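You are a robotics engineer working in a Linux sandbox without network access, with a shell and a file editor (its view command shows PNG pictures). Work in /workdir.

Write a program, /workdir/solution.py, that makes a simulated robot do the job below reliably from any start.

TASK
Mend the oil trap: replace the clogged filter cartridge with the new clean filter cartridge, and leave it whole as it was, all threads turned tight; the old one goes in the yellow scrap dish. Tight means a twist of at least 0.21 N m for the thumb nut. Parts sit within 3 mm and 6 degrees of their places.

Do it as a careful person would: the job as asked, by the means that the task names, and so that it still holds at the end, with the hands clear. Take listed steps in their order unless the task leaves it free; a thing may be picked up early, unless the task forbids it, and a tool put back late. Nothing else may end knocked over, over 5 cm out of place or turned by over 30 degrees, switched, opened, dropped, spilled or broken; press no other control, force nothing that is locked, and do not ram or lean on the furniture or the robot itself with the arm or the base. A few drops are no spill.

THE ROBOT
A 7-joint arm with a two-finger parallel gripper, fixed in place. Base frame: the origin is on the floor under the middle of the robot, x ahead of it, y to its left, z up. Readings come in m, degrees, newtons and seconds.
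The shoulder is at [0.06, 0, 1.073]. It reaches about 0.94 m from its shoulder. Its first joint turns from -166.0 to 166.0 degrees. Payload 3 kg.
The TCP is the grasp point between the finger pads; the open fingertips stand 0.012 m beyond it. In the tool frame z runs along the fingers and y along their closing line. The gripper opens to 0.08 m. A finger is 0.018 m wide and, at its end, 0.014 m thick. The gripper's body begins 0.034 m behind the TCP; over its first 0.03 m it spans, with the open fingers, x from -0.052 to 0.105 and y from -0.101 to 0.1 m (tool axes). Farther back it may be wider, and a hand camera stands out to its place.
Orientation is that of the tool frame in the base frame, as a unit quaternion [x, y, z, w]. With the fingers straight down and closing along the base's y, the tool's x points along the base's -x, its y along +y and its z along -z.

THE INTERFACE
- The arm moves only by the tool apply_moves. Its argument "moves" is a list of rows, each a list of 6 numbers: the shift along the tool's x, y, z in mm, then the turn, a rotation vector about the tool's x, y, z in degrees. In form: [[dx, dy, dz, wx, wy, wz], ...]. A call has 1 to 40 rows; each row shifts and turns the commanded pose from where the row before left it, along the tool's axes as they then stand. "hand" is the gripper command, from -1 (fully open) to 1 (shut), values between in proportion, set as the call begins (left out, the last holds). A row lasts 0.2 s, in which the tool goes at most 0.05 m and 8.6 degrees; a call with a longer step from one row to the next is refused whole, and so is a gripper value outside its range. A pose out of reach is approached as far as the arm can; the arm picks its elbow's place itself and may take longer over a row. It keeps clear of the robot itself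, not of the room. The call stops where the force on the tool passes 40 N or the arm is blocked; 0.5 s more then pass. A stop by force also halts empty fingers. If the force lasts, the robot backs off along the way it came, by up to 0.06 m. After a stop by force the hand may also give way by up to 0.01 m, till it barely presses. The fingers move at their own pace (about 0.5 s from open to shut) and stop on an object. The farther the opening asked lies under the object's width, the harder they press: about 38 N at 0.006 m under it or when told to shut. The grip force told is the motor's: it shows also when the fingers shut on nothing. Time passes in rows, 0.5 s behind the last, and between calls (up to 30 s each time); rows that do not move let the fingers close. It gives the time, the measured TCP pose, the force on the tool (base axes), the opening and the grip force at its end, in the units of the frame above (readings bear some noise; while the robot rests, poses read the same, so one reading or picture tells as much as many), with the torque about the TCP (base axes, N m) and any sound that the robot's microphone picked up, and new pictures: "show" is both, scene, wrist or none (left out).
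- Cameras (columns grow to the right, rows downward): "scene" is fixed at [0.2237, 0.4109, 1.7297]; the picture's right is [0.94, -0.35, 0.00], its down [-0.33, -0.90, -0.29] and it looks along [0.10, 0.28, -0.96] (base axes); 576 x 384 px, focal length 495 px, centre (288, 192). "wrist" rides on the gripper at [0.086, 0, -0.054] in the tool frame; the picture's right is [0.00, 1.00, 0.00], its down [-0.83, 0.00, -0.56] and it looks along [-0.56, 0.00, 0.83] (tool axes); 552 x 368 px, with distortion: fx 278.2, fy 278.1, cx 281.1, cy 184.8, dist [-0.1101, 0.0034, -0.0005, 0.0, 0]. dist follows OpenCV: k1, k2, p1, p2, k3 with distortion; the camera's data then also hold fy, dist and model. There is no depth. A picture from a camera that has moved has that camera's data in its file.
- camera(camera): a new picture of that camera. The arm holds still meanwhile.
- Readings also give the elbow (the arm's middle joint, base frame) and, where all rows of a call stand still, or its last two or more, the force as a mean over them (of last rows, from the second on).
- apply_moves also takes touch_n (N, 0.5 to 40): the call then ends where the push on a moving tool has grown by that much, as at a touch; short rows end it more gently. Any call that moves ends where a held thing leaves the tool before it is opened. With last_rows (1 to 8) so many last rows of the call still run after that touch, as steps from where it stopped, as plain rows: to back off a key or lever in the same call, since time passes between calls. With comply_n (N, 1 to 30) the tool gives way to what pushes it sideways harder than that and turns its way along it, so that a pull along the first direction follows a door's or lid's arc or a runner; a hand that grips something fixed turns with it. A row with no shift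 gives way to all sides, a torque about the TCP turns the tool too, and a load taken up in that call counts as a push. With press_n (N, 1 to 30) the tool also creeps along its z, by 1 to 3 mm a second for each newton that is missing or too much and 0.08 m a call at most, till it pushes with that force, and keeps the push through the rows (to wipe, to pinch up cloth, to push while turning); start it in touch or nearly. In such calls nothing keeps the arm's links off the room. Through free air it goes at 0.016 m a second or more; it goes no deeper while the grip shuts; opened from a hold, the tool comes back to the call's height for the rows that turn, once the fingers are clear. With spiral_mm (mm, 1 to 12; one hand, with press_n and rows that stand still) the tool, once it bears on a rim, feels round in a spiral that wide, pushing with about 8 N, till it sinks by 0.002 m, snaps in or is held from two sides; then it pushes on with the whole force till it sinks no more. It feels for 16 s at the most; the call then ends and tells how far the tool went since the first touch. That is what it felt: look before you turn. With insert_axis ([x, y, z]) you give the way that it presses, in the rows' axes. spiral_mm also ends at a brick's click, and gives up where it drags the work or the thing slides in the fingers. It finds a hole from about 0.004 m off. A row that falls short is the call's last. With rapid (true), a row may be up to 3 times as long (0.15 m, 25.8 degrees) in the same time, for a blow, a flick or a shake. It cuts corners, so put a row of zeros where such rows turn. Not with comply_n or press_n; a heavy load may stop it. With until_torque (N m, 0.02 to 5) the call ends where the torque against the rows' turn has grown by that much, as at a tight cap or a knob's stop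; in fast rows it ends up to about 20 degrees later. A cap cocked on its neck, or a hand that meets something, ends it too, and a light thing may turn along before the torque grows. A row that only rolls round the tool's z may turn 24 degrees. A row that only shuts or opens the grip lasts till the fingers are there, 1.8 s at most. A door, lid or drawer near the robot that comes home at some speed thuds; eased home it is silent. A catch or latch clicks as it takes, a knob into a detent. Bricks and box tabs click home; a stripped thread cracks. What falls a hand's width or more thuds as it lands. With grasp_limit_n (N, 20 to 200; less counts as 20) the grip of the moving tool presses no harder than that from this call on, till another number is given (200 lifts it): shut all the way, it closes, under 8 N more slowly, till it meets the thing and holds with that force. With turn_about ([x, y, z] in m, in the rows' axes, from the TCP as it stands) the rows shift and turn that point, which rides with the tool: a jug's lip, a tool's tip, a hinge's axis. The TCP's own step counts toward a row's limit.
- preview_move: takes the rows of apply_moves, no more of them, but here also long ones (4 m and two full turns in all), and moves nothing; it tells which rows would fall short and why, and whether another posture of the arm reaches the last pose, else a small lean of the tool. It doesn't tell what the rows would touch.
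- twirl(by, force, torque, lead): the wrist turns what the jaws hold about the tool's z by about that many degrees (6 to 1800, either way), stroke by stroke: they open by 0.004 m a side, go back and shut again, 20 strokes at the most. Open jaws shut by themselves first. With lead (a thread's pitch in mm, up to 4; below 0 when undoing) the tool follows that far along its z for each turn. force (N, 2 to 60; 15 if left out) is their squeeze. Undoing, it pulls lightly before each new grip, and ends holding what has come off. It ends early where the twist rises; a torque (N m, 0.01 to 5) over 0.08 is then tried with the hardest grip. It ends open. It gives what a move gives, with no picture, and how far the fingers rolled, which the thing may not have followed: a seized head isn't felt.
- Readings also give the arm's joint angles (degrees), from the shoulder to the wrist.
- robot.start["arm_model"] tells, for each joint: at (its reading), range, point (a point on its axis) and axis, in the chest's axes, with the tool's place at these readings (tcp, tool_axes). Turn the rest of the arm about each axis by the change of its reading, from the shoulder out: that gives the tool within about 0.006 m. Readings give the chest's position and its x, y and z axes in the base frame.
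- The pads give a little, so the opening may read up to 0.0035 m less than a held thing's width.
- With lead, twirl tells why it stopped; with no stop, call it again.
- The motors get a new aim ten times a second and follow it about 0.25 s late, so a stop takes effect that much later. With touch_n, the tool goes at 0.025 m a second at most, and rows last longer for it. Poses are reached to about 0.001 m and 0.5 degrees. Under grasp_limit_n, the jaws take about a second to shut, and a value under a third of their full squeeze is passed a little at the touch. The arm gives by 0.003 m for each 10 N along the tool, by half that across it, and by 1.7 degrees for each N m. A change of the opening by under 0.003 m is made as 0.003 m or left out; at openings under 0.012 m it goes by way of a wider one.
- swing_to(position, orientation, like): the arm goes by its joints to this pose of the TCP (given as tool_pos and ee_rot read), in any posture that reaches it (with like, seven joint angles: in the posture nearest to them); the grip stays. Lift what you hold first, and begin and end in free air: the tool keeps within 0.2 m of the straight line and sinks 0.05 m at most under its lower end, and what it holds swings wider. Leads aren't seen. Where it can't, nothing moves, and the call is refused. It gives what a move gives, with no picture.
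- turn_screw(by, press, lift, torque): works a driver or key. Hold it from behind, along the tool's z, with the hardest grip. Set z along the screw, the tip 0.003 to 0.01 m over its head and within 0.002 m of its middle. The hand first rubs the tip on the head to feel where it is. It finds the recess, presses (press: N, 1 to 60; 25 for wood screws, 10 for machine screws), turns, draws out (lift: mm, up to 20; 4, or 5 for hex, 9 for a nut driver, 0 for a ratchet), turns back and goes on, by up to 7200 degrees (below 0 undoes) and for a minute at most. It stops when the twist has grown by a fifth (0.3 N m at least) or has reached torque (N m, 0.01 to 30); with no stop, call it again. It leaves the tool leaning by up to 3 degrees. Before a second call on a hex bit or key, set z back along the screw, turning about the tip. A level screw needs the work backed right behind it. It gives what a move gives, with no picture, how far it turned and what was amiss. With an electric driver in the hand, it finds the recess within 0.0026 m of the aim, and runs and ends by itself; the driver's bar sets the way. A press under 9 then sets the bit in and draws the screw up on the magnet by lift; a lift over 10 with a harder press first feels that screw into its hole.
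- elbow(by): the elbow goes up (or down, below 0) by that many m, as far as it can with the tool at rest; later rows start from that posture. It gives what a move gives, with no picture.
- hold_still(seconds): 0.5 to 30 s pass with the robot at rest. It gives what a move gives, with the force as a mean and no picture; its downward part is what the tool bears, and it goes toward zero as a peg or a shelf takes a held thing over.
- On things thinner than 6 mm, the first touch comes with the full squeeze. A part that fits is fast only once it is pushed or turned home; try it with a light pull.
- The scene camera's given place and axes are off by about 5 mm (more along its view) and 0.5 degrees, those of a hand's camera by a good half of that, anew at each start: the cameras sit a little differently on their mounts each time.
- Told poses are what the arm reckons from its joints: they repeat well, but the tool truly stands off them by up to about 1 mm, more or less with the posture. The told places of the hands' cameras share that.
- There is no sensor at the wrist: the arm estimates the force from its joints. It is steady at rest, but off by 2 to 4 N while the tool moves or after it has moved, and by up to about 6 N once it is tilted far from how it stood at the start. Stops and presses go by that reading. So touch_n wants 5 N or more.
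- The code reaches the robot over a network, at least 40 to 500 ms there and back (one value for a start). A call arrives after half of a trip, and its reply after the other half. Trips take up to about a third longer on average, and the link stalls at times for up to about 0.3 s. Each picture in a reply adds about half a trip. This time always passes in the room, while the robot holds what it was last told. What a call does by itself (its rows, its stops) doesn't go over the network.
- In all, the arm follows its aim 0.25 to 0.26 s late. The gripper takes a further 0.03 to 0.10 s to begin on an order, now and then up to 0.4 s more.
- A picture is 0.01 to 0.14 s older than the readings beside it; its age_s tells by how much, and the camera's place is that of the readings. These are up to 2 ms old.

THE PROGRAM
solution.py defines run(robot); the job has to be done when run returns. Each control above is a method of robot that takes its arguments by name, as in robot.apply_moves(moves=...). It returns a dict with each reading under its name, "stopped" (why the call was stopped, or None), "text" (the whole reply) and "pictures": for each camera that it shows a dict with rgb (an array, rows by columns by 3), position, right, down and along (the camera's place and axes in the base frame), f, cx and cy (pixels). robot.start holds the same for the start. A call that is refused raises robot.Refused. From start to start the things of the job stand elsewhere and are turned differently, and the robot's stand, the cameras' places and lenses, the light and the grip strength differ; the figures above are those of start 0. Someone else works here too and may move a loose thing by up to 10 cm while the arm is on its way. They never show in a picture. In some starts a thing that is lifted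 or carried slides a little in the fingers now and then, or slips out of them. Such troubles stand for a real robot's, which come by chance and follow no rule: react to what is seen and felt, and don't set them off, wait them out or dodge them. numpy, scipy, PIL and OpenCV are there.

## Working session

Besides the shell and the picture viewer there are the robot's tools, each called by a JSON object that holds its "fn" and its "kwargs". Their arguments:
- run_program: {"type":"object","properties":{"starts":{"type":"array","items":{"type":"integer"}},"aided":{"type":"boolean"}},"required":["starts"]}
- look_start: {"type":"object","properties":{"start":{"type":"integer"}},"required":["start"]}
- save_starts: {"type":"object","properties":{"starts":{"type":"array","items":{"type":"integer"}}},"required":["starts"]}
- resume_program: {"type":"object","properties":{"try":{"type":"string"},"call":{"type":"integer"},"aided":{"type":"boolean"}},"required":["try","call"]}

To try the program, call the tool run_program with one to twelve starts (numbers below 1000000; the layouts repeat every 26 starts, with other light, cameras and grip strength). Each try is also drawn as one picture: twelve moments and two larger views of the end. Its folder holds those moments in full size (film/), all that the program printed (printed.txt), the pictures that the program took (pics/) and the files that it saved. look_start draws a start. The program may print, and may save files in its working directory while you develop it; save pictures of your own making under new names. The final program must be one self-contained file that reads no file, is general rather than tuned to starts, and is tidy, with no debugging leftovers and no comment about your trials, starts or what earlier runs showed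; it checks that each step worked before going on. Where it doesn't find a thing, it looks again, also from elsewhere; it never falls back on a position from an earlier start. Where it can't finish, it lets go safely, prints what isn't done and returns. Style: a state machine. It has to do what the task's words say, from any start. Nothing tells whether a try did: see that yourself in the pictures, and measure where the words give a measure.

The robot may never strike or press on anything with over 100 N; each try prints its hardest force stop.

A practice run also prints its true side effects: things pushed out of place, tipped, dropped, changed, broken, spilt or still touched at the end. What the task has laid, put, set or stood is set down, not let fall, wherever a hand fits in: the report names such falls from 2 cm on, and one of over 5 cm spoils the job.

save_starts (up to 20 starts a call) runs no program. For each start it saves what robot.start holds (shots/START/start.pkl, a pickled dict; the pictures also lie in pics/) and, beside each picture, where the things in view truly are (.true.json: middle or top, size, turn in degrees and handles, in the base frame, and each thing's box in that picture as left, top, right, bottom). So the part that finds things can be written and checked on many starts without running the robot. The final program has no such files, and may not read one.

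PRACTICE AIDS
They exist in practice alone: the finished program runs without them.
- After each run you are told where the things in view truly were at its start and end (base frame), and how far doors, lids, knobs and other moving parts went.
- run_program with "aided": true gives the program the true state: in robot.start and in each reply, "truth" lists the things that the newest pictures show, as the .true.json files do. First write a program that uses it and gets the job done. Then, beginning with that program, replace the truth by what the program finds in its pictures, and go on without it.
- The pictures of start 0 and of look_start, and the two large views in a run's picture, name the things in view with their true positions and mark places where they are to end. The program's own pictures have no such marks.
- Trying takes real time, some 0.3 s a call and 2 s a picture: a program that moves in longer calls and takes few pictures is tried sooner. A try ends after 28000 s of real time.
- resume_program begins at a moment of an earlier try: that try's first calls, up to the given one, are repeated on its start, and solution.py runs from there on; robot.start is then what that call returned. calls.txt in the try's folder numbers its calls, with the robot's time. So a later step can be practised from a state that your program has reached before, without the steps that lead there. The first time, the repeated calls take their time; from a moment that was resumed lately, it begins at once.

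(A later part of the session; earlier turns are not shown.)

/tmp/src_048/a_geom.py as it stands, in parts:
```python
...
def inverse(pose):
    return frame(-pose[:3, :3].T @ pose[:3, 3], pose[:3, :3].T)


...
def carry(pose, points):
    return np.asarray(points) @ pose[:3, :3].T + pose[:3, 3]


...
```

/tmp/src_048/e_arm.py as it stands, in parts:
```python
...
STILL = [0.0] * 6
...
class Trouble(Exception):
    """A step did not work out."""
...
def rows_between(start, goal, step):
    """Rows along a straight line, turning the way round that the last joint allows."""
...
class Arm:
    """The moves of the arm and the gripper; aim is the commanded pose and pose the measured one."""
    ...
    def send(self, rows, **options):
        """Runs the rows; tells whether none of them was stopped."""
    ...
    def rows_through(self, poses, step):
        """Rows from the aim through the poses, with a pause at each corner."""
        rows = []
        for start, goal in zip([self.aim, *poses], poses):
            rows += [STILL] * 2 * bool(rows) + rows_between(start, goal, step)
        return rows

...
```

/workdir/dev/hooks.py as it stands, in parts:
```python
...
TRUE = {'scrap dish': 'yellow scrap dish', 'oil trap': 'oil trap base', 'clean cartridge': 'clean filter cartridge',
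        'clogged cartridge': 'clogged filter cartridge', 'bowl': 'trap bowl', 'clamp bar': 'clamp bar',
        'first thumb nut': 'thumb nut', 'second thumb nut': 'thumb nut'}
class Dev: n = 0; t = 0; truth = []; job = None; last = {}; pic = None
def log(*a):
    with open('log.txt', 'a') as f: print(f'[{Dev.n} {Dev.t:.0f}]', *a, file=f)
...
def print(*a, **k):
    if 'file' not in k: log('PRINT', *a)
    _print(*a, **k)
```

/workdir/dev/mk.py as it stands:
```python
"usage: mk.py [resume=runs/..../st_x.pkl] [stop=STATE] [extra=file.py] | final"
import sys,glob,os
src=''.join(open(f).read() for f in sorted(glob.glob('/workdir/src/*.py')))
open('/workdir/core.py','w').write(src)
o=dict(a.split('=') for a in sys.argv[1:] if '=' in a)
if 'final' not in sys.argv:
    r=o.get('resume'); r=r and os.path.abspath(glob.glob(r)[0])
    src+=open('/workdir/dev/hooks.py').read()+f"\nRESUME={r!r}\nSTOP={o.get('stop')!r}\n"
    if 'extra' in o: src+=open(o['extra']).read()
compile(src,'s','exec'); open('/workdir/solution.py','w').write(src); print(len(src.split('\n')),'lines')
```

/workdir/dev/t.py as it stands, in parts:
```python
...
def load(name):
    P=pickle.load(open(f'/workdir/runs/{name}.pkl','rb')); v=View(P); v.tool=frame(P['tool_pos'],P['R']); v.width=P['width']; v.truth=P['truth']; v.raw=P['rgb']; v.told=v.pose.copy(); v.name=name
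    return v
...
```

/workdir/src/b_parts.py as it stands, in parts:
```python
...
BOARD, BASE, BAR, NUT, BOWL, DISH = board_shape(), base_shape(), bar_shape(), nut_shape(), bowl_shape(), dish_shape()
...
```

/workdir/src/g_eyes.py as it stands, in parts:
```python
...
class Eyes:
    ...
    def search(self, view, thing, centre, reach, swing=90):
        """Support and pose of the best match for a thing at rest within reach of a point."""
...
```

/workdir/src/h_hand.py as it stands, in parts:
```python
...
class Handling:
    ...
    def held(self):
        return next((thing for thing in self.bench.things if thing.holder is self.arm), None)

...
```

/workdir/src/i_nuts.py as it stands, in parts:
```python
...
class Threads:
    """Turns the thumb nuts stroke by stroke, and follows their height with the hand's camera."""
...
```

```bash
cd /workdir && grep -A7 -E "lower (bowl|clamp bar|clean cartridge) above ([2-7]\.[0-9])" runs/03[3-9]*/log.txt runs/04*/log.txt | grep -E "lower|press_n|PRINT" | sed -e 's/runs.//; s/.log.txt.//; s/  */ /g; s/tilt.*//; s/{.*} ->/->/' | cut -c1-120
```

```text
033_start45[22 59] lower clean cartridge above 5.2 err [0.7 1.2 4.2] 
033_start45[22 59] PRINT Trying to stand the clean cartridge within reach: the clean cartridge does not come to rest at 
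033_start45[27 81] lower clean cartridge above 4.7 err [1.4 1.1 3.7] 
041_start24[125 279] lower clamp bar above 2.5 err [-0.5 -0.6 2.5] 
041_start29[180 352] lower bowl above 7.0 err [-2.8 2. 0. ] 
041_start29[181 353] . apply 4 [-0.4 0. 0. 0. 0. 0. ] -> [285.7 555.9 811.1] F [-1.6, 0.6, 8.3] w 0.0577 []
041_start29[182 354] . apply 4 [ 1.1 0.4 -0. 0. 0. 0. ] -> [285.7 555.9 811.1] F [-2.0, 0.7, 11.7] w 0.0577 []
041_start29[183 356] . apply 4 [-1.1 -1.6 0. 0. 0. 0. ] -> [286. 556.6 810.9] F [-1.5, 1.0, 7.3] w 0.0577 []
041_start29[184 357] . apply 4 [-0.1 2.7 -0. 0. 0. 0. ] -> [285.3 556. 810.9] F [0.4, 3.7, 8.9] w 0.0577 []
041_start29[185 358] . apply 4 [ 2. -2.7 -0. 0. 0. 0. ] -> [286.8 555.9 811. ] F [-2.8, 1.3, 7.4] w 0.0577 []
041_start29[186 360] . apply 4 [-4. 1.3 0. 0. 0. 0. ] -> [285.4 557.4 810.6] F [1.8, 0.2, 9.2] w 0.0577 []
041_start29[187 361] . apply 4 [ 4.7 1.5 -0. 0. 0. 0. ] -> [284.3 556. 810.5] F [-2.5, 6.4, 10.1] w 0.0577 []
041_start69[198 411] lower clean cartridge above 7.0 err [ 0. -0.1 -0. ] 
041_start69[199 413] . apply 4 [-0.4 -0. -0. 0. 0. 0. ] -> [326.9 704.6 797. ] F [1.6, -1.4, 1.8] w 0.0367 []
041_start69[200 414] . apply 2 [0. 0. 0. 0. 0. 0.] -> [327.1 704.8 796.8] F [0.8, -3.9, 4.1] w 0.0367 []
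044_start33[214 500] lower bowl above 4.5 err [-0.9 -0.2 4.4] 
048_start306[208 414] lower bowl above 3.1 err [-1.1 0.1 -6.9] 
048_start306[209 415] . apply 4 [-0.4 -0.1 0. 0. 0. 0. ] -> [440.1 634.7 801.2] F [0.8, -1.7, 8.0] w 0.058 []
048_start306[210 416] . apply 2 [0. 0. 0. 0. 0. 0.] -> [440.1 634.8 801.2] F [1.7, 1.5, 3.4] w 0.058 []
048_start307[209 398] lower bowl above 6.6 err [2. 2.6 0.6] 
048_start307[210 399] . apply 4 [ 0. 0.4 -0. 0. 0. 0. ] -> [404.8 566.8 810.2] F [2.0, 0.2, 8.8] w 0.056 []
048_start307[211 400] . apply 4 [ 0.5 -1.1 0. 0. 0. 0. ] -> [405.1 567. 810.4] F [-0.2, 1.4, 10.2] w 0.056 []
048_start307[212 402] . apply 4 [-1.6 1. -0. 0. 0. 0. ] -> [405.6 568. 809.6] F [1.6, 0.7, 7.7] w 0.056 []
048_start307[213 403] . apply 4 [2.7 0.1 0. 0. 0. 0. ] -> [405. 567.2 809.7] F [4.0, 2.0, 9.4] w 0.056 []
048_start307[214 405] . apply 4 [-2.7 -2.1 0. 0. 0. 0. ] -> [405.4 567.4 809.4] F [-1.4, 0.4, 8.8] w 0.056 []
048_start307[215 406] . apply 4 [ 1.2 4. -0. 0. 0. 0. ] -> [405.7 568.2 809.2] F [6.9, -0.7, 7.7] w 0.056 []
048_start307[225 428] lower bowl above 2.9 err [ 3.3 3.6 -1.1] 
048_start307[228 431] PRINT Trying to fit the bowl: the bowl has not gone home, and is to be gripped afresh.
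```

```bash
cd /workdir && cat > /tmp/a.py <<'E'
import re,glob,numpy as np
for d in sorted(glob.glob('runs/0[34]*')):
    if d[5:8] not in('033','041','048'): continue
    out=[]
    for l in open(d+'/log.txt'):
        m=re.match(r'\[(\d+) \d+\] (spot|clasp|lower|seek) bowl (.*?)err \[(.*?)\]',l)
        if m:
            e=np.array(m[4].split(),float); out.append('%s%.1f'%({'spot':'s','clasp':'C','lower':'L','seek':'k'}[m[2]],np.hypot(*e[:2]))+('(%s)'%m[3].split()[1] if m[2]=='lower' else ''))
        if 'TRUE bowl at rest' in l: out.append('!')
    print(d[5:8],d[14:],' '.join(out)[:150])
E
python3 /tmp/a.py
```

```text
033 18 C0.7 L1.6(0.1) s1.8 s1.7 C1.9 ! s1.1 k1.1 s1.7 C1.1 L1.8(-0.0)
033 27 C0.7 L0.5(0.2) s11.8 ! s0.6 s0.7 ! s1.3 s2.0 C2.0 L2.2(0.0)
033 29 C0.6 L0.7(0.2) s0.9 s0.5 C0.5 L0.6(0.1)
033 31 C0.4 L0.4(0.0) s1.0 s1.1 C1.0 L1.5(0.2)
033 34 C0.3 L1.0(0.0) s0.9 s0.6 C0.6 L0.5(-0.1)
033 39 C0.9 L1.2(-0.5) s0.6 s0.6 C0.4 L0.1(-0.2)
033 42 C0.3 L0.2(0.1) s0.8 s1.0 C0.8 L0.6(0.3)
033 45 C0.7 L1.4(-0.2) s0.9 s1.5 C0.5 L0.5(-0.3)
033 46 C0.6 L0.7(0.0) s0.9 s0.7 C0.6 L0.2(-0.3)
033 47 C1.6 L1.7(0.0) s1.1 s1.2 ! s1.6 s0.8 C1.1 L0.9(-0.1)
033 49 C0.2 L0.4(-0.0) s0.5 s0.4 C0.4 L0.5(-0.0)
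033 69 
041 234 C0.4 L0.5(-0.1) s0.6 s0.3 C0.8 L0.2(0.1)
041 24 C0.3 L0.4(0.1) s0.4
041 25 C0.7 L0.3(-0.1) s0.5 s0.7 C0.8 L0.8(-0.2)
041 28 C1.0 L0.0(0.0) s1.4 s1.4 C1.5 L2.0(0.2)
041 29 C0.5 L0.8(-0.2) s0.3 s4.2 ! C3.6 L3.4(7.0) L3.5(-0.4) s0.3 s0.5 C0.5 L0.8(0.1)
041 30 C0.6 L0.7(-0.2) s0.8 s1.7 C0.6 L1.0(-0.1)
041 33 C0.3 L0.5(-0.2) s1.1 s0.7 C0.5 ! s83.9 k83.9 ! s102.7 ! s109.1 ! s109.1 s161.1 k161.1 ! s56.2 ! s131.9 ! s210.7 ! s178.8 ! s155.5 ! s203.1 ! s203.1 s2
041 35 C1.0 L0.7(0.4) s0.3 s0.4 C0.3 L0.6(-0.1)
041 46 C1.1 L0.7(-0.4) s0.2 s0.1 C0.1 L1.0(-0.1)
041 48 C0.4 L0.5(-0.1) s0.6 s0.7 C0.2 L1.0(0.2)
041 69 C0.6 L0.5(0.3) s0.4 s0.6 C1.4 L1.1(0.3)
041 95 C0.8 L0.1(0.1) s0.4 s0.6 C1.0 L0.6(-0.5)
048 300 C0.5 L0.6(0.1) s0.4 s0.3 C0.3 L0.8(-0.3)
048 301 
048 302 C0.1 L0.1(-0.2) s0.8 s0.8 C0.8 L1.2(0.0) ! ! ! ! !
048 303 C0.8 L0.6(-0.0) s0.2 s0.0 C0.0 L0.1(-0.1)
048 304 C0.5 L0.6(0.1) s0.7 s0.7 C0.6 L0.6(-0.4)
048 305 C1.0 L1.2(-0.3) s1.7 s1.8 ! s1.9 s2.5 C2.6 L2.6(-0.1)
048 306 C0.9 L1.7(-0.0) s1.1 ! s1.2 C0.8 L1.1(3.1) !
048 307 C1.2 L0.9(0.2) s1.2 s1.0 C1.0 L3.3(6.6) L4.9(2.9) ! s0.7 s1.4 C1.6 L1.5(0.2)
048 308 C0.5 L0.6(0.0) s0.3 s0.6 C1.2 L0.8(0.2)
048 309 C0.5 L0.3(-0.5) s0.9 s1.2 C1.3 L0.4(0.0)
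048 310 C1.1 L0.4(-0.1) s0.4 s0.2 C0.6 L0.8(0.2)
048 311 C0.2 L0.5(-0.1) s0.8 s0.4 C0.5 L0.6(0.0)
```

```bash
cd /workdir && cat > /tmp/a.py <<'E'
import glob,os,pickle,re,numpy as np
np.set_printoptions(precision=3,suppress=True)
def raw(d):
    f=open(d+'/raw.pk','rb')
    while True:
        try: yield pickle.load(f)
        except EOFError: return
for d in sorted(glob.glob('/workdir/runs/*')):
    if not os.path.exists(d+'/raw.pk') or os.path.basename(d)[:3] in ('046','047'): continue
    R=list(raw(d)); last=None
    for i,(n,name,kw,o) in enumerate(R):
        if 'held thing left' in o.get('text','') and last:
            W={'thumb nut':.028,'clamp bar':.0253,'trap bowl':.057,'clean filter cartridge':.0373,'clogged filter cartridge':.0373}
            t0=min([t for t in last['truth'] if t['name'] in W and abs(W[t['name']]-last['width'])<.003],key=lambda t:np.linalg.norm(np.array(t['centre'])-last['tool_pos']))
            later=[t for r in R[i+1:i+6] for t in r[3].get('truth',[]) if t['name']==t0['name']]
            t1=min(later,key=lambda t:np.linalg.norm((np.array(t['centre'])-o['tool_pos'])[:2])) if later else {}
            print(os.path.basename(d),t0['name'][:9],re.search(r'row (\d+)',o['text'])[1],'/',len(kw['moves']),'from',np.array(last['tool_pos']),'stop',np.array(o['tool_pos']),'->',t1.get('centre'),t1.get('tilt'))
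        if 'tool_pos' in o: last=o
E
python3 /tmp/a.py
```

```text
021_start3 clamp bar 4 / 13 from [0.453 0.673 0.743] stop [0.453 0.673 0.851] -> [0.452, 0.673, 0.734] 0
023_start2 clean fil 1 / 36 from [0.572 0.585 0.914] stop [0.572 0.585 0.911] -> [0.572, 0.585, 0.753] 0
033_start18 trap bowl 5 / 11 from [0.127 0.65  0.777] stop [0.127 0.65  0.893] -> [0.129, 0.649, 0.761] 0
033_start31 thumb nut 3 / 36 from [0.647 0.465 0.883] stop [0.647 0.467 0.87 ] -> [0.648, 0.466, 0.735] 0
033_start39 clamp bar 6 / 23 from [0.259 0.535 0.743] stop [0.258 0.535 0.884] -> [0.26, 0.534, 0.734] 0
033_start45 clamp bar 5 / 21 from [0.358 0.679 0.865] stop [0.351 0.668 0.883] -> [0.357, 0.678, 0.827] 0
041_start24 clean fil 4 / 13 from [0.44  0.648 0.769] stop [0.44  0.648 0.877] -> [0.415, 0.612, 0.747] 90
041_start33 trap bowl 5 / 13 from [0.182 0.582 0.777] stop [0.182 0.581 0.905] -> [0.235, 0.618, 0.757] 90
042_start33 trap bowl 30 / 30 from [0.199 0.581 0.761] stop [0.201 0.594 0.919] -> [-0.24, 0.652, 0.749] 90
048_start300 clean fil 12 / 15 from [0.466 0.681 0.768] stop [0.355 0.71  0.909] -> [0.389, 0.705, 0.753] 0
048_start300 clamp bar 4 / 12 from [0.121 0.627 0.741] stop [0.121 0.626 0.876] -> [0.121, 0.623, 0.734] 0
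048_start307 thumb nut 12 / 12 from [0.348 0.553 0.86 ] stop [0.064 0.572 0.884] -> [0.001, 0.678, 0.727] 0
```

```bash
cd /workdir && cat dev/drop.py dev/mkdrop.sh; sed -n 1,94p src/a_geom.py
```

```text
RNG=np.random.default_rng(SEED); DROPPED=set(); _go=Arm.go
def go(s,*poses,step=0.035):
    job=Dev.job; held=job.handling.held
    if held and held is not job.bench.trap and not held.lying and (held.name,job.step) not in DROPPED and job.state is job.step:
        rows=s.rows_through(poses,step)
        if len(rows)>6:
            DROPPED.add((held.name,job.step)); k=int(RNG.integers(2,5)); a=RNG.uniform(0,6.28); t=RNG.uniform(1,6)
            tilt=[0,0,0,t*np.cos(a),t*np.sin(a),0]
            s.send(rows[:k]+[tilt]*2); s.send([STILL],hand=-1); self_=job.robot.hold_still(seconds=1); job.robot.camera(camera='scene')
            log('DROPPED',held.name,'tilt %.0f'%(2*t),'over',(carry(inverse(job.bench.trap.pose),held.middle)*1e3).round(),'-> ',[( (carry(inverse(job.bench.trap.pose),t['centre'])*1e3).round(),t['tilt']) for t in Dev.truth if t['name']==TRUE[held.name]])
            s.send([[-x for x in tilt]]*2); raise Trouble('let go on purpose')
    return _go(s,*poses,step=step)
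Arm.go=go
mkdrop () 
{ 
    ( echo;
    echo "SEED=$2";
    cat dev/drop.py ) > /tmp/x2.py;
    python3 dev/mk.py resume="runs/$1/st_*_LIFT_BAR.pkl" stop=FIT_NUTS extra=/tmp/x2.py;
    ls runs/$1/st_*_LIFT_BAR.pkl
}
from contextlib import contextmanager, suppress
from copy import copy
from enum import Enum
from functools import cache, cached_property
from itertools import islice, product

import cv2
import numpy as np
from scipy.spatial.transform import Rotation


# ------------------------------------------------------------------ geometry

UP = np.array([0.0, 0.0, 1.0])


def turn(axis, degrees):
    return Rotation.from_euler(axis, degrees, degrees=True).as_matrix()


def frame(position=(0, 0, 0), axes=np.eye(3)):
    pose = np.eye(4)
    pose[:3, :3], pose[:3, 3] = axes, position
    return pose


def upright(x, y, z, yaw=0.0):
    return frame((x, y, z), turn("z", yaw))


def nudge(step):
    """The pose of a shift (m) and a rotation vector (degrees)."""
    return frame(step[:3], Rotation.from_rotvec(step[3:], degrees=True).as_matrix())


def inverse(pose):
    return frame(-pose[:3, :3].T @ pose[:3, 3], pose[:3, :3].T)


def step_between(pose, other):
    step = inverse(pose) @ other
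    return np.r_[step[:3, 3], Rotation.from_matrix(step[:3, :3]).as_rotvec(degrees=True)]


def blend(pose, other, share):
    return pose @ nudge(step_between(pose, other) * share)


def close_by(pose, other, distance=0.008, angle=8):
    step = step_between(pose, other)
    return length(step[:3]) < distance and length(step[3:]) < angle


def carry(pose, points):
    return np.asarray(points) @ pose[:3, :3].T + pose[:3, 3]


def carry_all(poses, points):
    return np.einsum("nij,pj->npi", poses[:, :3, :3], points, optimize=True) + poses[:, None, :3, 3]


def raised(pose, height):
    return frame(UP * height) @ pose


def length(vectors):
    return np.linalg.norm(vectors, axis=-1)


def bearing(vector):
    return np.degrees(np.arctan2(vector[1], vector[0]))


def wrap(degrees, period=360.0):
    return (degrees + period / 2) % period - period / 2


def lean(pose):
    """Degrees between a pose's z axis and the vertical."""
    return np.degrees(np.arccos(np.clip(pose[2, 2], -1, 1)))


class Solid:
    """A prism along z over a rounded rectangle: a box, a cylinder or a tray."""

    def __init__(self, foot, top, half=(0, 0), radius=0.0, at=(0, 0)):
        self.foot, self.top, self.radius = foot, top, radius
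        self.half, self.at = np.array(half, float), np.array(at, float)

    def moved(self, shift):
        return Solid(self.foot + shift[2], self.top + shift[2], self.half, self.radius, self.at + shift[:2])

    def beside(self, points):
        out = np.abs(points[..., :2] - self.at) - self.half
```

```bash
cd /workdir && cat > dev/drop.py <<'E'

# practice only: lets go during carries, to exercise the recovery; the nuts are only set on, not screwed down
DROPS=[]; _go=Arm.go; RNG=[]
def go(s,*poses,step=0.035):
    job=Dev.job; held=job.handling.held
    if not RNG: RNG.append(np.random.default_rng(int(abs(sum(job.robot.start['joint angles']))*10)+int(job.robot.start['pictures']['scene']['rgb'].sum())%9973))
    rng=RNG[0]
    if held and held is not job.bench.trap and job.state is job.step and len(DROPS)<4 and (held.name,job.step) not in DROPS:
        rows=s.rows_through(poses,step)
        if len(rows)>6 and len(poses)>1 and rng.random()<(0.25 if held.shape in (NUT,BAR) else 0.45):
            DROPS.append((held.name,job.step)); lift=len(rows_between(s.aim,poses[0],step))
            k=lift if rng.random()<0.65 else int(rng.integers(lift,len(rows)+1)); a=rng.uniform(0,6.28); t=rng.uniform(0,3)
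            tilt=[0,0,0,t*np.cos(a),t*np.sin(a),0]
            s.send(rows[:k]+[tilt]*2); s.send([STILL],hand=-1); job.robot.hold_still(seconds=1); job.robot.camera(camera='scene')
            I=inverse(job.bench.trap.pose)
            print('DROPPED',held.name,'over',(carry(I,held.middle)*1e3).round(),'->',*[f"{(carry(I,t['centre'])*1e3).round()} tilt {t['tilt']}" for t in Dev.truth if t['name']==TRUE[held.name]])
            s.send([[-x for x in tilt]]*2); raise Trouble('let go')
    return _go(s,*poses,step=step)
Arm.go=go
Threads.run_down=lambda *a: None
E
python3 dev/mk.py stop=TIGHTEN extra=dev/drop.py; grep -n "sorted(glob" dev/r.py | head
```

```text
2054 lines
4:src=''.join(open(f).read() for f in sorted(glob.glob('/workdir/src/*.py')))+open('/workdir/dev/hooks.py').read()
13:    vs=views(run); f=sorted(glob.glob(f'{d}/pics/*.json'),key=lambda f:int(os.path.basename(f).split('_')[0]))[vs.index(n)-len(vs)]
```

{"fn": "run_program", "kwargs": {"starts": [312,313,314,315,316,317,318,319,320,321,322,323], "aided": true}}

```text
start 312: the program ran to its end; ended at 767 s after 399 calls; force stops 0; side effects: none; picture: runs/049_start312/film.png
truly, at the start (base frame, m): oil trap base middle [0.326, 0.672, 0.787], turned 18.0 degrees; clean filter cartridge middle [0.593, 0.614, 0.739], turned 86.0 degrees; trap bowl middle [0.326, 0.672, 0.788], turned 18.0 degrees; clamp bar middle [0.326, 0.672, 0.827], turned 18.0 degrees; thumb nut middle [0.273, 0.654, 0.84], turned 18.0 degrees; thumb nut middle [0.379, 0.689, 0.84], turned 18.0 degrees; clogged filter cartridge middle [0.326, 0.672, 0.78], turned 18.0 degrees; yellow scrap dish top [0.12, 0.785, 0.732], turned 0.0 degrees
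truly, at the end (base frame, m): oil trap base middle [0.326, 0.672, 0.787], turned 18.0 degrees; clean filter cartridge middle [0.326, 0.672, 0.78], turned -80.0 degrees; trap bowl middle [0.325, 0.672, 0.788], turned -11.0 degrees; clamp bar middle [0.326, 0.673, 0.827], turned 18.0 degrees; thumb nut middle [0.273, 0.655, 0.848], turned -87.0 degrees; thumb nut middle [0.379, 0.69, 0.848], turned 34.0 degrees; clogged filter cartridge middle [0.121, 0.783, 0.757], turned 36.0 degrees; parts board middle [0.31, 0.705, 0.727], turned 0.0 degrees; scrap dish middle [0.12, 0.785, 0.74], turned 0.0 degrees; oil trap leaflet middle [0.357, 1.018, 0.853], turned -13.0 degrees; yellow toner plug middle [0.634, 0.742, 0.726], turned -180.0 degrees; yellow toner plug middle [0.656, 0.802, 0.726], turned 180.0 degrees; purple toner plug middle [0.677, 0.742, 0.726], turned -180.0 degrees; purple face towel middle [-0.126, 0.8, 0.743], its own corners [[-0.204, 0.728, 0.728], [-0.047, 0.722, 0.739], [-0.055, 0.864, 0.753], [-0.182, 0.816, 0.763]], 29% lying open; white towel dish middle [-0.125, 0.8, 0.74], turned 0.0 degrees
Trying to stand the clean cartridge within reach: the arm did not get where it was sent (stopped in row 4: the held thing left the tool; the commanded pose is now the measured one).
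DROPPED clean cartridge over [-192.   45.  157.] -> [-194.   45.   19.] tilt 90
Trying to stand the clean cartridge within reach: let go.
DROPPED bowl over [ -1.   1. 173.] -> [ 1. -3. 64.] tilt 9
Trying to take off the bowl: let go.
DROPPED clogged cartridge over [  1.  -0. 165.] -> [ 2. -2. 59.] tilt 6
Trying to put the clogged cartridge in the scrap dish: let go.
DROPPED clean cartridge over [-201.   44.  165.] -> [-248.   49.   19.] tilt 91
Trying to fit the clean cartridge: let go.
calls 399 sim 766s real 1144s cpu 67s

start 313: the program ran to its end; ended at 485 s after 279 calls; force stops 0; side effects: none; picture: runs/049_start313/film.png
truly, at the start (base frame, m): oil trap base middle [0.685, 0.271, 0.787], turned -97.0 degrees; clean filter cartridge middle [0.577, 0.132, 0.753], turned 123.0 degrees; trap bowl middle [0.685, 0.271, 0.788], turned -97.0 degrees; clamp bar middle [0.685, 0.271, 0.827], turned -97.0 degrees; thumb nut middle [0.692, 0.326, 0.84], turned -97.0 degrees; thumb nut middle [0.678, 0.215, 0.84], turned -97.0 degrees; clogged filter cartridge middle [0.685, 0.271, 0.78], turned -97.0 degrees; yellow scrap dish top [0.683, 0.445, 0.732], turned -88.0 degrees; parts board middle [0.608, 0.253, 0.727], turned -88.0 degrees
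truly, at the end (base frame, m): oil trap base middle [0.684, 0.271, 0.787], turned -97.0 degrees; clean filter cartridge middle [0.685, 0.271, 0.78], turned -178.0 degrees; trap bowl middle [0.685, 0.27, 0.788], turned -57.0 degrees; clamp bar middle [0.685, 0.271, 0.827], turned -97.0 degrees; thumb nut middle [0.692, 0.326, 0.848], turned 140.0 degrees; thumb nut middle [0.677, 0.215, 0.848], turned 141.0 degrees; clogged filter cartridge middle [0.683, 0.447, 0.757], turned -85.0 degrees; yellow scrap dish top [0.683, 0.446, 0.732], turned -88.0 degrees; parts board middle [0.609, 0.254, 0.727], turned -88.0 degrees; oil trap leaflet middle [0.913, 0.213, 0.853], turned -86.0 degrees; scrap dish middle [0.683, 0.446, 0.74], turned -88.0 degrees; yellow toner plug middle [0.642, -0.084, 0.726], turned 90.0 degrees; yellow toner plug middle [0.702, -0.106, 0.726], turned 90.0 degrees; purple toner plug middle [0.642, -0.127, 0.726], turned 90.0 degrees; yellow toner lead middle [0.843, -0.094, 0.722]; purple toner plug middle [0.702, -0.148, 0.726], turned 90.0 degrees
DROPPED clogged cartridge over [ -0.   0. 165.] -> [-1. -1. 55.] tilt 2
Trying to put the clogged cartridge in the scrap dish: let go.
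DROPPED bowl over [ 40. 133. 173.] -> [ 41. 132.  33.] tilt 0
Trying to fit the bowl: let go.
calls 279 sim 485s real 812s cpu 44s

start 314: the program ran to its end; ended at 425 s after 216 calls; force stops 0; side effects: trap filter on the floor; trap worn was dropped, not set down; picture: runs/049_start314/film.png
truly, at the start (base frame, m): oil trap base middle [0.321, 0.637, 0.787], turned -12.0 degrees; clean filter cartridge middle [0.505, 0.746, 0.753], turned 67.0 degrees; trap bowl middle [0.321, 0.637, 0.788], turned -12.0 degrees; clamp bar middle [0.321, 0.637, 0.827], turned -12.0 degrees; thumb nut middle [0.266, 0.648, 0.84], turned -12.0 degrees; thumb nut middle [0.376, 0.625, 0.84], turned -12.0 degrees; clogged filter cartridge middle [0.321, 0.637, 0.78], turned -12.0 degrees; yellow scrap dish top [0.179, 0.787, 0.732], turned 0.0 degrees; purple face towel middle [-0.076, 0.8, 0.743], its own corners [[-0.154, 0.728, 0.728], [0.003, 0.722, 0.739], [-0.005, 0.864, 0.753], [-0.132, 0.816, 0.763]], 29% lying open; white towel dish middle [-0.075, 0.8, 0.74], turned 0.0 degrees
truly, at the end (base frame, m): oil trap base middle [0.321, 0.638, 0.787], turned -12.0 degrees; clean filter cartridge middle [0.199, 0.374, 0.019], turned 134.0 degrees; trap bowl middle [0.167, 0.618, 0.761], turned 10.0 degrees; clamp bar middle [0.228, 0.497, 0.726], turned 0.0 degrees; thumb nut middle [0.349, 0.526, 0.727], turned 76.0 degrees; thumb nut middle [0.421, 0.526, 0.727], turned 84.0 degrees; clogged filter cartridge middle [0.23, 0.69, 0.756], turned -14.0 degrees; yellow scrap dish top [0.179, 0.787, 0.732], turned 0.0 degrees; parts board middle [0.369, 0.707, 0.727], turned 0.0 degrees; scrap dish middle [0.179, 0.787, 0.74], turned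 0.0 degrees; oil trap leaflet middle [0.274, 1.013, 0.853], turned 4.0 degrees
DROPPED clean cartridge over [162.  18. 166.] -> [ -61. -282. -709.] tilt 90
Trying to stand the clean cartridge within reach: let go.
Trying to stand the clean cartridge within reach: the clean cartridge is not to be found.
Trying to put the clogged cartridge in the scrap dish: the arm did not get where it was sent (stopped in row 2: the held thing left the tool; the commanded pose is now the measured one).
DROPPED clogged cartridge over [-114.   74.  164.] -> [-100.   32.   28.] tilt 62
Trying to put the clogged cartridge in the scrap dish: let go.
Trying to put the clogged cartridge in the scrap dish: the hand cannot get at the clogged cartridge.
Trying to put the clogged cartridge in the scrap dish: the hand cannot get at the clogged cartridge.
Trying to put the clogged cartridge in the scrap dish: the hand cannot get at the clogged cartridge.
Not done: put the clogged cartridge in the scrap dish; fit the clean cartridge; fit the bowl; fit the clamp bar; screw on the thumb nuts; tighten the thumb nuts; put the trap back; check the work.
calls 216 sim 425s real 650s cpu 48s

start 315: the program ran to its end; ended at 502 s after 249 calls; force stops 0; side effects: none; picture: runs/049_start315/film.png
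truly, at the start (base frame, m): oil trap base middle [0.286, 0.556, 0.787], turned -1.0 degrees; clean filter cartridge middle [0.468, 0.573, 0.753], turned 62.0 degrees; trap bowl middle [0.286, 0.556, 0.788], turned -1.0 degrees; clamp bar middle [0.286, 0.556, 0.827], turned -1.0 degrees; thumb nut middle [0.23, 0.557, 0.84], turned -1.0 degrees; thumb nut middle [0.342, 0.555, 0.84], turned -1.0 degrees; clogged filter cartridge middle [0.286, 0.556, 0.78], turned -1.0 degrees; yellow scrap dish top [0.18, 0.689, 0.732], turned 2.0 degrees
truly, at the end (base frame, m): oil trap base middle [0.285, 0.557, 0.787], turned -2.0 degrees; clean filter cartridge middle [0.285, 0.557, 0.78], turned 105.0 degrees; trap bowl middle [0.452, 0.514, 0.761], turned -87.0 degrees; clamp bar middle [0.211, 0.392, 0.726], turned 1.0 degrees; thumb nut middle [0.161, 0.484, 0.735], turned -50.0 degrees; thumb nut middle [0.571, 0.494, 0.735], turned 177.0 degrees; clogged filter cartridge middle [0.177, 0.689, 0.757], turned 11.0 degrees; yellow scrap dish top [0.18, 0.689, 0.732], turned 2.0 degrees; parts board middle [0.372, 0.615, 0.727], turned 2.0 degrees; yellow toner plug middle [0.684, 0.642, 0.726], turned -180.0 degrees; purple toner plug middle [0.727, 0.642, 0.726], turned -180.0 degrees; yellow toner plug middle [0.706, 0.702, 0.726], turned 180.0 degrees; scrap dish middle [0.18, 0.689, 0.74], turned 2.0 degrees; red toner plug middle [0.769, 0.642, 0.726], turned -180.0 degrees; purple toner plug middle [0.748, 0.702, 0.726], turned 180.0 degrees
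DROPPED clamp bar over [ -0.  -0. 146.] -> [ -0.   1. 102.] tilt 7
Trying to take off the clamp bar: let go.
DROPPED bowl over [ 22. 129. 173.] -> [128. 200.  33.] tilt 180
Trying to fit the bowl: let go.
Trying to fit the bowl: something is in the way of the hand.
Trying to fit the bowl: something is in the way of the hand.
Trying to fit the bowl: something is in the way of the hand.
Trying to fit the bowl: something is in the way of the hand.
Not done: fit the bowl; fit the clamp bar; screw on the thumb nuts; tighten the thumb nuts; put the trap back; check the work.
calls 249 sim 502s real 822s cpu 43s

start 316: the program ran to its end; ended at 476 s after 251 calls; force stops 0; side effects: none; picture: runs/049_start316/film.png
truly, at the start (base frame, m): oil trap base middle [0.354, 0.747, 0.787], turned 49.0 degrees; clean filter cartridge middle [0.545, 0.682, 0.753], turned -111.0 degrees; trap bowl middle [0.354, 0.747, 0.788], turned 49.0 degrees; clamp bar middle [0.354, 0.747, 0.827], turned 49.0 degrees; thumb nut middle [0.317, 0.705, 0.84], turned 49.0 degrees; thumb nut middle [0.391, 0.789, 0.84], turned 49.0 degrees; clogged filter cartridge middle [0.354, 0.747, 0.78], turned 49.0 degrees; yellow scrap dish top [0.142, 0.796, 0.732], turned -3.0 degrees
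truly, at the end (base frame, m): oil trap base middle [0.322, 0.677, 0.787], turned 50.0 degrees; clean filter cartridge middle [0.322, 0.677, 0.78], turned -17.0 degrees; trap bowl middle [0.154, 0.655, 0.761], turned 162.0 degrees; clamp bar middle [0.258, 0.549, 0.744], turned 94.0 degrees; thumb nut middle [0.367, 0.576, 0.735], turned 91.0 degrees; thumb nut middle [0.107, 0.585, 0.735], turned -54.0 degrees; clogged filter cartridge middle [0.142, 0.787, 0.757], turned 25.0 degrees; scrap dish middle [0.141, 0.796, 0.74], turned -3.0 degrees; parts board middle [0.327, 0.707, 0.727], turned -3.0 degrees; purple face towel middle [-0.126, 0.8, 0.743], its own corners [[-0.204, 0.728, 0.728], [-0.047, 0.722, 0.739], [-0.055, 0.864, 0.753], [-0.182, 0.816, 0.763]], 29% lying open; white towel dish middle [-0.125, 0.8, 0.74], turned 0.0 degrees; oil trap leaflet middle [0.316, 1.002, 0.853], turned -4.0 degrees
DROPPED clamp bar over [-133.  -14.  147.] -> [-139.  -33.   16.] tilt 15
Trying to take off the clamp bar: let go.
DROPPED bowl over [-26.  20. 173.] -> [-69.  82.  33.] tilt 180
Trying to take off the bowl: let go.
Trying to fit the bowl: something is in the way of the hand.
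Trying to fit the bowl: something is in the way of the hand.
Trying to fit the bowl: something is in the way of the hand.
Trying to fit the bowl: something is in the way of the hand.
Trying to fit the bowl: something is in the way of the hand.
Not done: fit the bowl; fit the clamp bar; screw on the thumb nuts; tighten the thumb nuts; put the trap back; check the work.
calls 251 sim 476s real 836s cpu 38s

start 317: the program ran to its end; ended at 530 s after 302 calls; force stops 0; side effects: none; picture: runs/049_start317/film.png
truly, at the start (base frame, m): oil trap base middle [0.513, 0.654, 0.787], turned -20.0 degrees; clean filter cartridge middle [0.561, 0.538, 0.753], turned -23.0 degrees; trap bowl middle [0.513, 0.654, 0.788], turned -20.0 degrees; clamp bar middle [0.513, 0.654, 0.827], turned -20.0 degrees; thumb nut middle [0.461, 0.674, 0.84], turned -20.0 degrees; thumb nut middle [0.566, 0.635, 0.84], turned -20.0 degrees; clogged filter cartridge middle [0.513, 0.654, 0.78], turned -20.0 degrees; yellow scrap dish top [0.261, 0.699, 0.732], turned -4.0 degrees; scrap dish middle [0.261, 0.699, 0.74], turned -4.0 degrees; purple face towel middle [-0.026, 0.7, 0.743], its own corners [[-0.104, 0.628, 0.728], [0.053, 0.622, 0.739], [0.045, 0.764, 0.753], [-0.082, 0.716, 0.763]], 29% lying open; white towel dish middle [-0.025, 0.7, 0.74], turned 0.0 degrees; parts board middle [0.445, 0.605, 0.727], turned -4.0 degrees
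truly, at the end (base frame, m): oil trap base middle [0.484, 0.644, 0.787], turned -28.0 degrees; clean filter cartridge middle [0.484, 0.644, 0.78], turned 36.0 degrees; trap bowl middle [0.484, 0.643, 0.788], turned -18.0 degrees; clamp bar middle [0.484, 0.644, 0.827], turned -29.0 degrees; thumb nut middle [0.435, 0.67, 0.848], turned -36.0 degrees; thumb nut middle [0.534, 0.617, 0.848], turned -148.0 degrees; clogged filter cartridge middle [0.263, 0.693, 0.757], turned -11.0 degrees; yellow scrap dish top [0.261, 0.699, 0.732], turned -4.0 degrees; parts board middle [0.445, 0.606, 0.727], turned -4.0 degrees; scrap dish middle [0.261, 0.699, 0.74], turned -4.0 degrees; oil trap leaflet middle [0.331, 0.929, 0.853], turned 5.0 degrees; yellow toner plug middle [0.734, 0.642, 0.726], turned -180.0 degrees; yellow toner plug middle [0.756, 0.702, 0.726], turned 180.0 degrees; purple toner plug middle [0.777, 0.642, 0.726], turned -180.0 degrees; yellow toner lead middle [0.744, 0.843, 0.722]; purple toner plug middle [0.798, 0.702, 0.726], turned 180.0 degrees
DROPPED bowl over [ -1.  -0. 173.] -> [ 0.  0. 60.] tilt 0
Trying to take off the bowl: let go.
DROPPED clogged cartridge over [  1.  -0. 166.] -> [ 4. -0. 61.] tilt 8
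Trying to put the clogged cartridge in the scrap dish: let go.
calls 302 sim 530s real 884s cpu 36s

start 318: the program ran to its end; ended at 538 s after 241 calls; force stops 0; side effects: none; picture: runs/049_start318/film.png
truly, at the start (base frame, m): oil trap base middle [0.455, 0.636, 0.787], turned 13.0 degrees; clean filter cartridge middle [0.465, 0.477, 0.753], turned 121.0 degrees; trap bowl middle [0.455, 0.636, 0.788], turned 13.0 degrees; clamp bar middle [0.455, 0.636, 0.827], turned 13.0 degrees; thumb nut middle [0.4, 0.623, 0.84], turned 13.0 degrees; thumb nut middle [0.51, 0.648, 0.84], turned 13.0 degrees; clogged filter cartridge middle [0.455, 0.636, 0.78], turned 13.0 degrees; yellow scrap dish top [0.195, 0.552, 0.732], turned -101.0 degrees; parts board middle [0.344, 0.551, 0.727], turned 5.0 degrees
truly, at the end (base frame, m): oil trap base middle [0.457, 0.635, 0.787], turned 14.0 degrees; clean filter cartridge middle [0.465, 0.477, 0.753], turned 121.0 degrees; trap bowl middle [0.354, 0.512, 0.761], turned 16.0 degrees; clamp bar middle [0.515, 0.362, 0.726], turned 0.0 degrees; thumb nut middle [0.295, 0.655, 0.735], turned 135.0 degrees; thumb nut middle [0.275, 0.433, 0.735], turned -95.0 degrees; clogged filter cartridge middle [0.184, 0.422, 0.746], turned -75.0 degrees; yellow scrap dish top [0.195, 0.552, 0.732], turned -101.0 degrees; scrap dish middle [0.195, 0.552, 0.74], turned -101.0 degrees; parts board middle [0.344, 0.552, 0.727], turned 5.0 degrees
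DROPPED clamp bar over [ -0.   0. 147.] -> [-1.  0. 99.] tilt 0
Trying to take off the clamp bar: let go.
DROPPED clogged cartridge over [-172.   -8.  165.] -> [-174.   23.   19.] tilt 90
Trying to put the clogged cartridge in the scrap dish: let go.
Trying to put the clogged cartridge in the scrap dish: something is in the way of the hand.
Trying to put the clogged cartridge in the scrap dish: something is in the way of the hand.
Trying to put the clogged cartridge in the scrap dish: something is in the way of the hand.
Trying to put the clogged cartridge in the scrap dish: something is in the way of the hand.
Not done: put the clogged cartridge in the scrap dish; fit the clean cartridge; fit the bowl; fit the clamp bar; screw on the thumb nuts; tighten the thumb nuts; put the trap back; check the work.
calls 241 sim 538s real 786s cpu 44s

start 319: the program ran to its end; ended at 65 s after 35 calls; force stops 0; side effects: none; picture: runs/049_start319/film.png
truly, at the start (base frame, m): oil trap base middle [0.365, 0.655, 0.787], turned 5.0 degrees; clean filter cartridge middle [0.527, 0.696, 0.753], turned 139.0 degrees; trap bowl middle [0.365, 0.655, 0.788], turned 5.0 degrees; clamp bar middle [0.365, 0.655, 0.827], turned 5.0 degrees; thumb nut middle [0.309, 0.65, 0.84], turned 5.0 degrees; thumb nut middle [0.421, 0.66, 0.84], turned 5.0 degrees; clogged filter cartridge middle [0.365, 0.655, 0.78], turned 5.0 degrees; yellow scrap dish top [0.16, 0.773, 0.732], turned 3.0 degrees
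truly, at the end (base frame, m): oil trap base middle [0.365, 0.655, 0.787], turned 5.0 degrees; clean filter cartridge middle [0.51, 0.735, 0.747], turned -152.0 degrees; trap bowl middle [0.365, 0.655, 0.788], turned 5.0 degrees; clamp bar middle [0.365, 0.655, 0.827], turned 5.0 degrees; thumb nut middle [0.309, 0.65, 0.84], turned 5.0 degrees; thumb nut middle [0.421, 0.66, 0.84], turned 5.0 degrees; clogged filter cartridge middle [0.365, 0.655, 0.78], turned 5.0 degrees; yellow scrap dish top [0.16, 0.773, 0.732], turned 3.0 degrees; parts board middle [0.354, 0.701, 0.727], turned 3.0 degrees; yellow toner plug middle [0.684, 0.742, 0.726], turned -180.0 degrees; purple toner plug middle [0.727, 0.742, 0.726], turned -180.0 degrees; yellow toner plug middle [0.706, 0.802, 0.726], turned 180.0 degrees; red toner plug middle [0.769, 0.742, 0.726], turned -180.0 degrees; purple toner plug middle [0.748, 0.802, 0.726], turned 180.0 degrees; red toner plug middle [0.79, 0.802, 0.726], turned 180.0 degrees; oil trap leaflet middle [0.428, 1.005, 0.853], turned -7.0 degrees
DROPPED clean cartridge over [166.  29. 165.] -> [151.  67.  19.] tilt 90
Trying to stand the clean cartridge within reach: let go.
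Trying to stand the clean cartridge within reach: the hand cannot get at the clean cartridge.
Trying to stand the clean cartridge within reach: the hand cannot get at the clean cartridge.
Trying to stand the clean cartridge within reach: the hand cannot get at the clean cartridge.
Trying to stand the clean cartridge within reach: the hand cannot get at the clean cartridge.
Not done: stand the clean cartridge within reach; bring the trap within reach; take off the thumb nuts; take off the clamp bar; take off the bowl; put the clogged cartridge in the scrap dish; fit the clean cartridge; fit the bowl; fit the clamp bar; screw on the thumb nuts; tighten the thumb nuts; put the trap back; check the work.
calls 35 sim 65s real 96s cpu 16s

start 320: the program ran to its end; ended at 417 s after 194 calls; force stops 0; side effects: none; picture: runs/049_start320/film.png
truly, at the start (base frame, m): oil trap base middle [0.288, 0.678, 0.787], turned -50.0 degrees; clean filter cartridge middle [0.176, 0.634, 0.753], turned -81.0 degrees; trap bowl middle [0.288, 0.678, 0.788], turned -50.0 degrees; clamp bar middle [0.288, 0.678, 0.827], turned -50.0 degrees; thumb nut middle [0.252, 0.721, 0.84], turned -50.0 degrees; thumb nut middle [0.323, 0.635, 0.84], turned -50.0 degrees; clogged filter cartridge middle [0.288, 0.678, 0.78], turned -50.0 degrees; yellow scrap dish top [0.094, 0.747, 0.732], turned 129.0 degrees; parts board middle [0.195, 0.667, 0.727], turned -47.0 degrees; scrap dish middle [0.094, 0.747, 0.74], turned 129.0 degrees
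truly, at the end (base frame, m): oil trap base middle [0.287, 0.677, 0.787], turned -50.0 degrees; clean filter cartridge middle [0.174, 0.694, 0.746], turned 78.0 degrees; trap bowl middle [0.174, 0.536, 0.761], turned -64.0 degrees; clamp bar middle [0.365, 0.525, 0.734], turned 45.0 degrees; thumb nut middle [0.096, 0.605, 0.735], turned -171.0 degrees; thumb nut middle [0.255, 0.425, 0.735], turned -169.0 degrees; clogged filter cartridge middle [0.096, 0.746, 0.757], turned -36.0 degrees; yellow scrap dish top [0.094, 0.747, 0.732], turned 129.0 degrees; parts board middle [0.195, 0.667, 0.727], turned -47.0 degrees; scrap dish middle [0.094, 0.747, 0.74], turned 129.0 degrees; yellow toner plug middle [0.443, 0.465, 0.726], turned 135.0 degrees; oil trap leaflet middle [0.402, 0.86, 0.853], turned -46.0 degrees; yellow toner plug middle [0.5, 0.492, 0.726], turned 135.0 degrees; purple toner plug middle [0.473, 0.435, 0.726], turned 135.0 degrees; purple toner plug middle [0.53, 0.462, 0.726], turned 135.0 degrees; red toner plug middle [0.503, 0.405, 0.726], turned 135.0 degrees
DROPPED clogged cartridge over [ -1.   1. 166.] -> [-1.  1. 61.] tilt 4
Trying to put the clogged cartridge in the scrap dish: let go.
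DROPPED clean cartridge over [ -4. -12. 165.] -> [-85. -76.  18.] tilt 90
Trying to fit the clean cartridge: let go.
Trying to fit the clean cartridge: the hand cannot get at the clean cartridge.
Trying to fit the clean cartridge: the hand cannot get at the clean cartridge.
Trying to fit the clean cartridge: the hand cannot get at the clean cartridge.
Trying to fit the clean cartridge: the hand cannot get at the clean cartridge.
Not done: fit the clean cartridge; fit the bowl; fit the clamp bar; screw on the thumb nuts; tighten the thumb nuts; put the trap back; check the work.
calls 194 sim 417s real 712s cpu 38s

start 321: the program ran to its end; ended at 641 s after 327 calls; force stops 0; side effects: none; picture: runs/049_start321/film.png
truly, at the start (base frame, m): oil trap base middle [0.464, 0.682, 0.787], turned -9.0 degrees; clean filter cartridge middle [0.533, 0.588, 0.753], turned -91.0 degrees; trap bowl middle [0.464, 0.682, 0.788], turned -9.0 degrees; clamp bar middle [0.464, 0.682, 0.827], turned -9.0 degrees; thumb nut middle [0.409, 0.691, 0.84], turned -9.0 degrees; thumb nut middle [0.519, 0.673, 0.84], turned -9.0 degrees; clogged filter cartridge middle [0.464, 0.682, 0.78], turned -9.0 degrees; yellow scrap dish top [0.257, 0.648, 0.732], turned -10.0 degrees
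truly, at the end (base frame, m): oil trap base middle [0.424, 0.675, 0.787], turned -26.0 degrees; clean filter cartridge middle [0.424, 0.675, 0.78], turned -90.0 degrees; trap bowl middle [0.424, 0.675, 0.788], turned -28.0 degrees; clamp bar middle [0.424, 0.675, 0.827], turned -26.0 degrees; thumb nut middle [0.374, 0.7, 0.848], turned 168.0 degrees; thumb nut middle [0.474, 0.65, 0.848], turned -151.0 degrees; clogged filter cartridge middle [0.259, 0.647, 0.757], turned -14.0 degrees; yellow scrap dish top [0.257, 0.648, 0.732], turned -10.0 degrees; parts board middle [0.408, 0.655, 0.727], turned -3.0 degrees; scrap dish middle [0.257, 0.648, 0.74], turned -10.0 degrees; oil trap leaflet middle [0.378, 0.96, 0.853], turned 3.0 degrees; yellow toner plug middle [0.734, 0.692, 0.726], turned -180.0 degrees; yellow toner plug middle [0.756, 0.752, 0.726], turned 180.0 degrees; purple face towel middle [-0.026, 0.75, 0.743], its own corners [[-0.104, 0.678, 0.728], [0.053, 0.672, 0.739], [0.045, 0.814, 0.753], [-0.082, 0.766, 0.763]], 29% lying open; white towel dish middle [-0.025, 0.75, 0.74], turned 0.0 degrees; purple toner plug middle [0.777, 0.692, 0.726], turned -180.0 degrees
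DROPPED bowl over [  0.  -0. 173.] -> [-1.  3. 64.] tilt 10
Trying to take off the bowl: let go.
DROPPED clean cartridge over [137. -29. 166.] -> [138. -29.  25.] tilt 0
Trying to fit the clean cartridge: let go.
Trying to fit the clamp bar: the clamp bar has not gone home, and is to be gripped afresh.
calls 327 sim 641s real 1026s cpu 40s

start 322: the program ran to its end; ended at 540 s after 313 calls; force stops 0; side effects: none; picture: runs/049_start322/film.png
truly, at the start (base frame, m): oil trap base middle [0.282, 0.757, 0.787], turned 31.0 degrees; clean filter cartridge middle [0.183, 0.624, 0.753], turned -13.0 degrees; trap bowl middle [0.282, 0.757, 0.788], turned 31.0 degrees; clamp bar middle [0.282, 0.757, 0.827], turned 31.0 degrees; thumb nut middle [0.233, 0.728, 0.84], turned 31.0 degrees; thumb nut middle [0.33, 0.785, 0.84], turned 31.0 degrees; clogged filter cartridge middle [0.282, 0.757, 0.78], turned 31.0 degrees; yellow scrap dish top [0.047, 0.761, 0.732], turned -124.0 degrees; parts board middle [0.147, 0.701, 0.727], turned 3.0 degrees; scrap dish middle [0.047, 0.761, 0.74], turned -124.0 degrees
truly, at the end (base frame, m): oil trap base middle [0.267, 0.686, 0.787], turned 68.0 degrees; clean filter cartridge middle [0.267, 0.686, 0.78], turned -84.0 degrees; trap bowl middle [0.267, 0.685, 0.788], turned 58.0 degrees; clamp bar middle [0.022, 0.603, 0.734], turned 120.0 degrees; thumb nut middle [-0.033, 0.57, 0.735], turned 32.0 degrees; thumb nut middle [0.368, 0.591, 0.735], turned 76.0 degrees; clogged filter cartridge middle [0.048, 0.761, 0.757], turned 85.0 degrees; yellow scrap dish top [0.047, 0.761, 0.732], turned -124.0 degrees; scrap dish middle [0.047, 0.761, 0.74], turned -124.0 degrees; parts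 board middle [0.148, 0.7, 0.727], turned 3.0 degrees; purple face towel middle [-0.276, 0.8, 0.743], its own corners [[-0.354, 0.728, 0.728], [-0.197, 0.722, 0.739], [-0.205, 0.864, 0.753], [-0.332, 0.816, 0.763]], 29% lying open; white towel dish middle [-0.275, 0.8, 0.74], turned 0.0 degrees
DROPPED second thumb nut over [ 55.  -0. 148.] -> [-312. -121.    7.] tilt 0 [ 57.  -0. 120.] tilt 0
Trying to take off the thumb nuts: let go.
Trying to take off the thumb nuts: the second thumb nut does not turn.
DROPPED clean cartridge over [-23.  15. 166.] -> [-89.  71.  25.] tilt 180
Trying to fit the clean cartridge: let go.
Trying to fit the clamp bar: the clamp bar cannot be lined up with its place.
Trying to fit the clamp bar: the clamp bar cannot be lined up with its place.
Trying to fit the clamp bar: the clamp bar cannot be lined up with its place.
Trying to fit the clamp bar: the clamp bar cannot be lined up with its place.
Trying to fit the clamp bar: the clamp bar cannot be lined up with its place.
Not done: fit the clamp bar; screw on the thumb nuts; tighten the thumb nuts; put the trap back; check the work.
calls 313 sim 540s real 909s cpu 59s

start 323: the program ran to its end; ended at 520 s after 205 calls; force stops 0; side effects: none; picture: runs/049_start323/film.png
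truly, at the start (base frame, m): oil trap base middle [0.457, 0.556, 0.787], turned -21.0 degrees; clean filter cartridge middle [0.708, 0.581, 0.753], turned -162.0 degrees; trap bowl middle [0.457, 0.556, 0.788], turned -21.0 degrees; clamp bar middle [0.457, 0.556, 0.827], turned -21.0 degrees; thumb nut middle [0.405, 0.576, 0.84], turned -21.0 degrees; thumb nut middle [0.509, 0.536, 0.84], turned -21.0 degrees; clogged filter cartridge middle [0.457, 0.556, 0.78], turned -21.0 degrees; yellow scrap dish top [0.27, 0.685, 0.732], turned 0.0 degrees
truly, at the end (base frame, m): oil trap base middle [0.349, 0.585, 0.787], turned 172.0 degrees; clean filter cartridge middle [0.584, 0.485, 0.753], turned -100.0 degrees; trap bowl middle [0.349, 0.585, 0.788], turned 172.0 degrees; clamp bar middle [0.349, 0.585, 0.827], turned 172.0 degrees; thumb nut middle [0.384, 0.694, 0.735], turned -37.0 degrees; thumb nut middle [0.293, 0.593, 0.84], turned 172.0 degrees; clogged filter cartridge middle [0.349, 0.585, 0.78], turned 172.0 degrees; yellow scrap dish top [0.219, 0.68, 0.732], turned -17.0 degrees; parts board middle [0.46, 0.605, 0.727], turned 0.0 degrees; scrap dish middle [0.219, 0.68, 0.74], turned -17.0 degrees; oil trap leaflet middle [0.35, 0.934, 0.853], turned 10.0 degrees
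Trying to stand the clean cartridge within reach: something is in the way of the hand.
DROPPED first thumb nut over [-55.   1. 148.] -> [-56.   1. 120.] tilt 0 [ 56.  -1. 112.] tilt 0
Trying to take off the thumb nuts: let go.
Trying to take off the thumb nuts: the second thumb nut does not stay where it is seen.
Trying to take off the thumb nuts: the second thumb nut does not stay where it is seen.
Trying to take off the thumb nuts: the second thumb nut does not stay where it is seen.
Trying to take off the thumb nuts: the second thumb nut does not stay where it is seen.
Not done: take off the thumb nuts; take off the clamp bar; take off the bowl; put the clogged cartridge in the scrap dish; fit the clean cartridge; fit the bowl; fit the clamp bar; screw on the thumb nuts; tighten the thumb nuts; put the trap back; check the work.
calls 205 sim 520s real 735s cpu 125s
```

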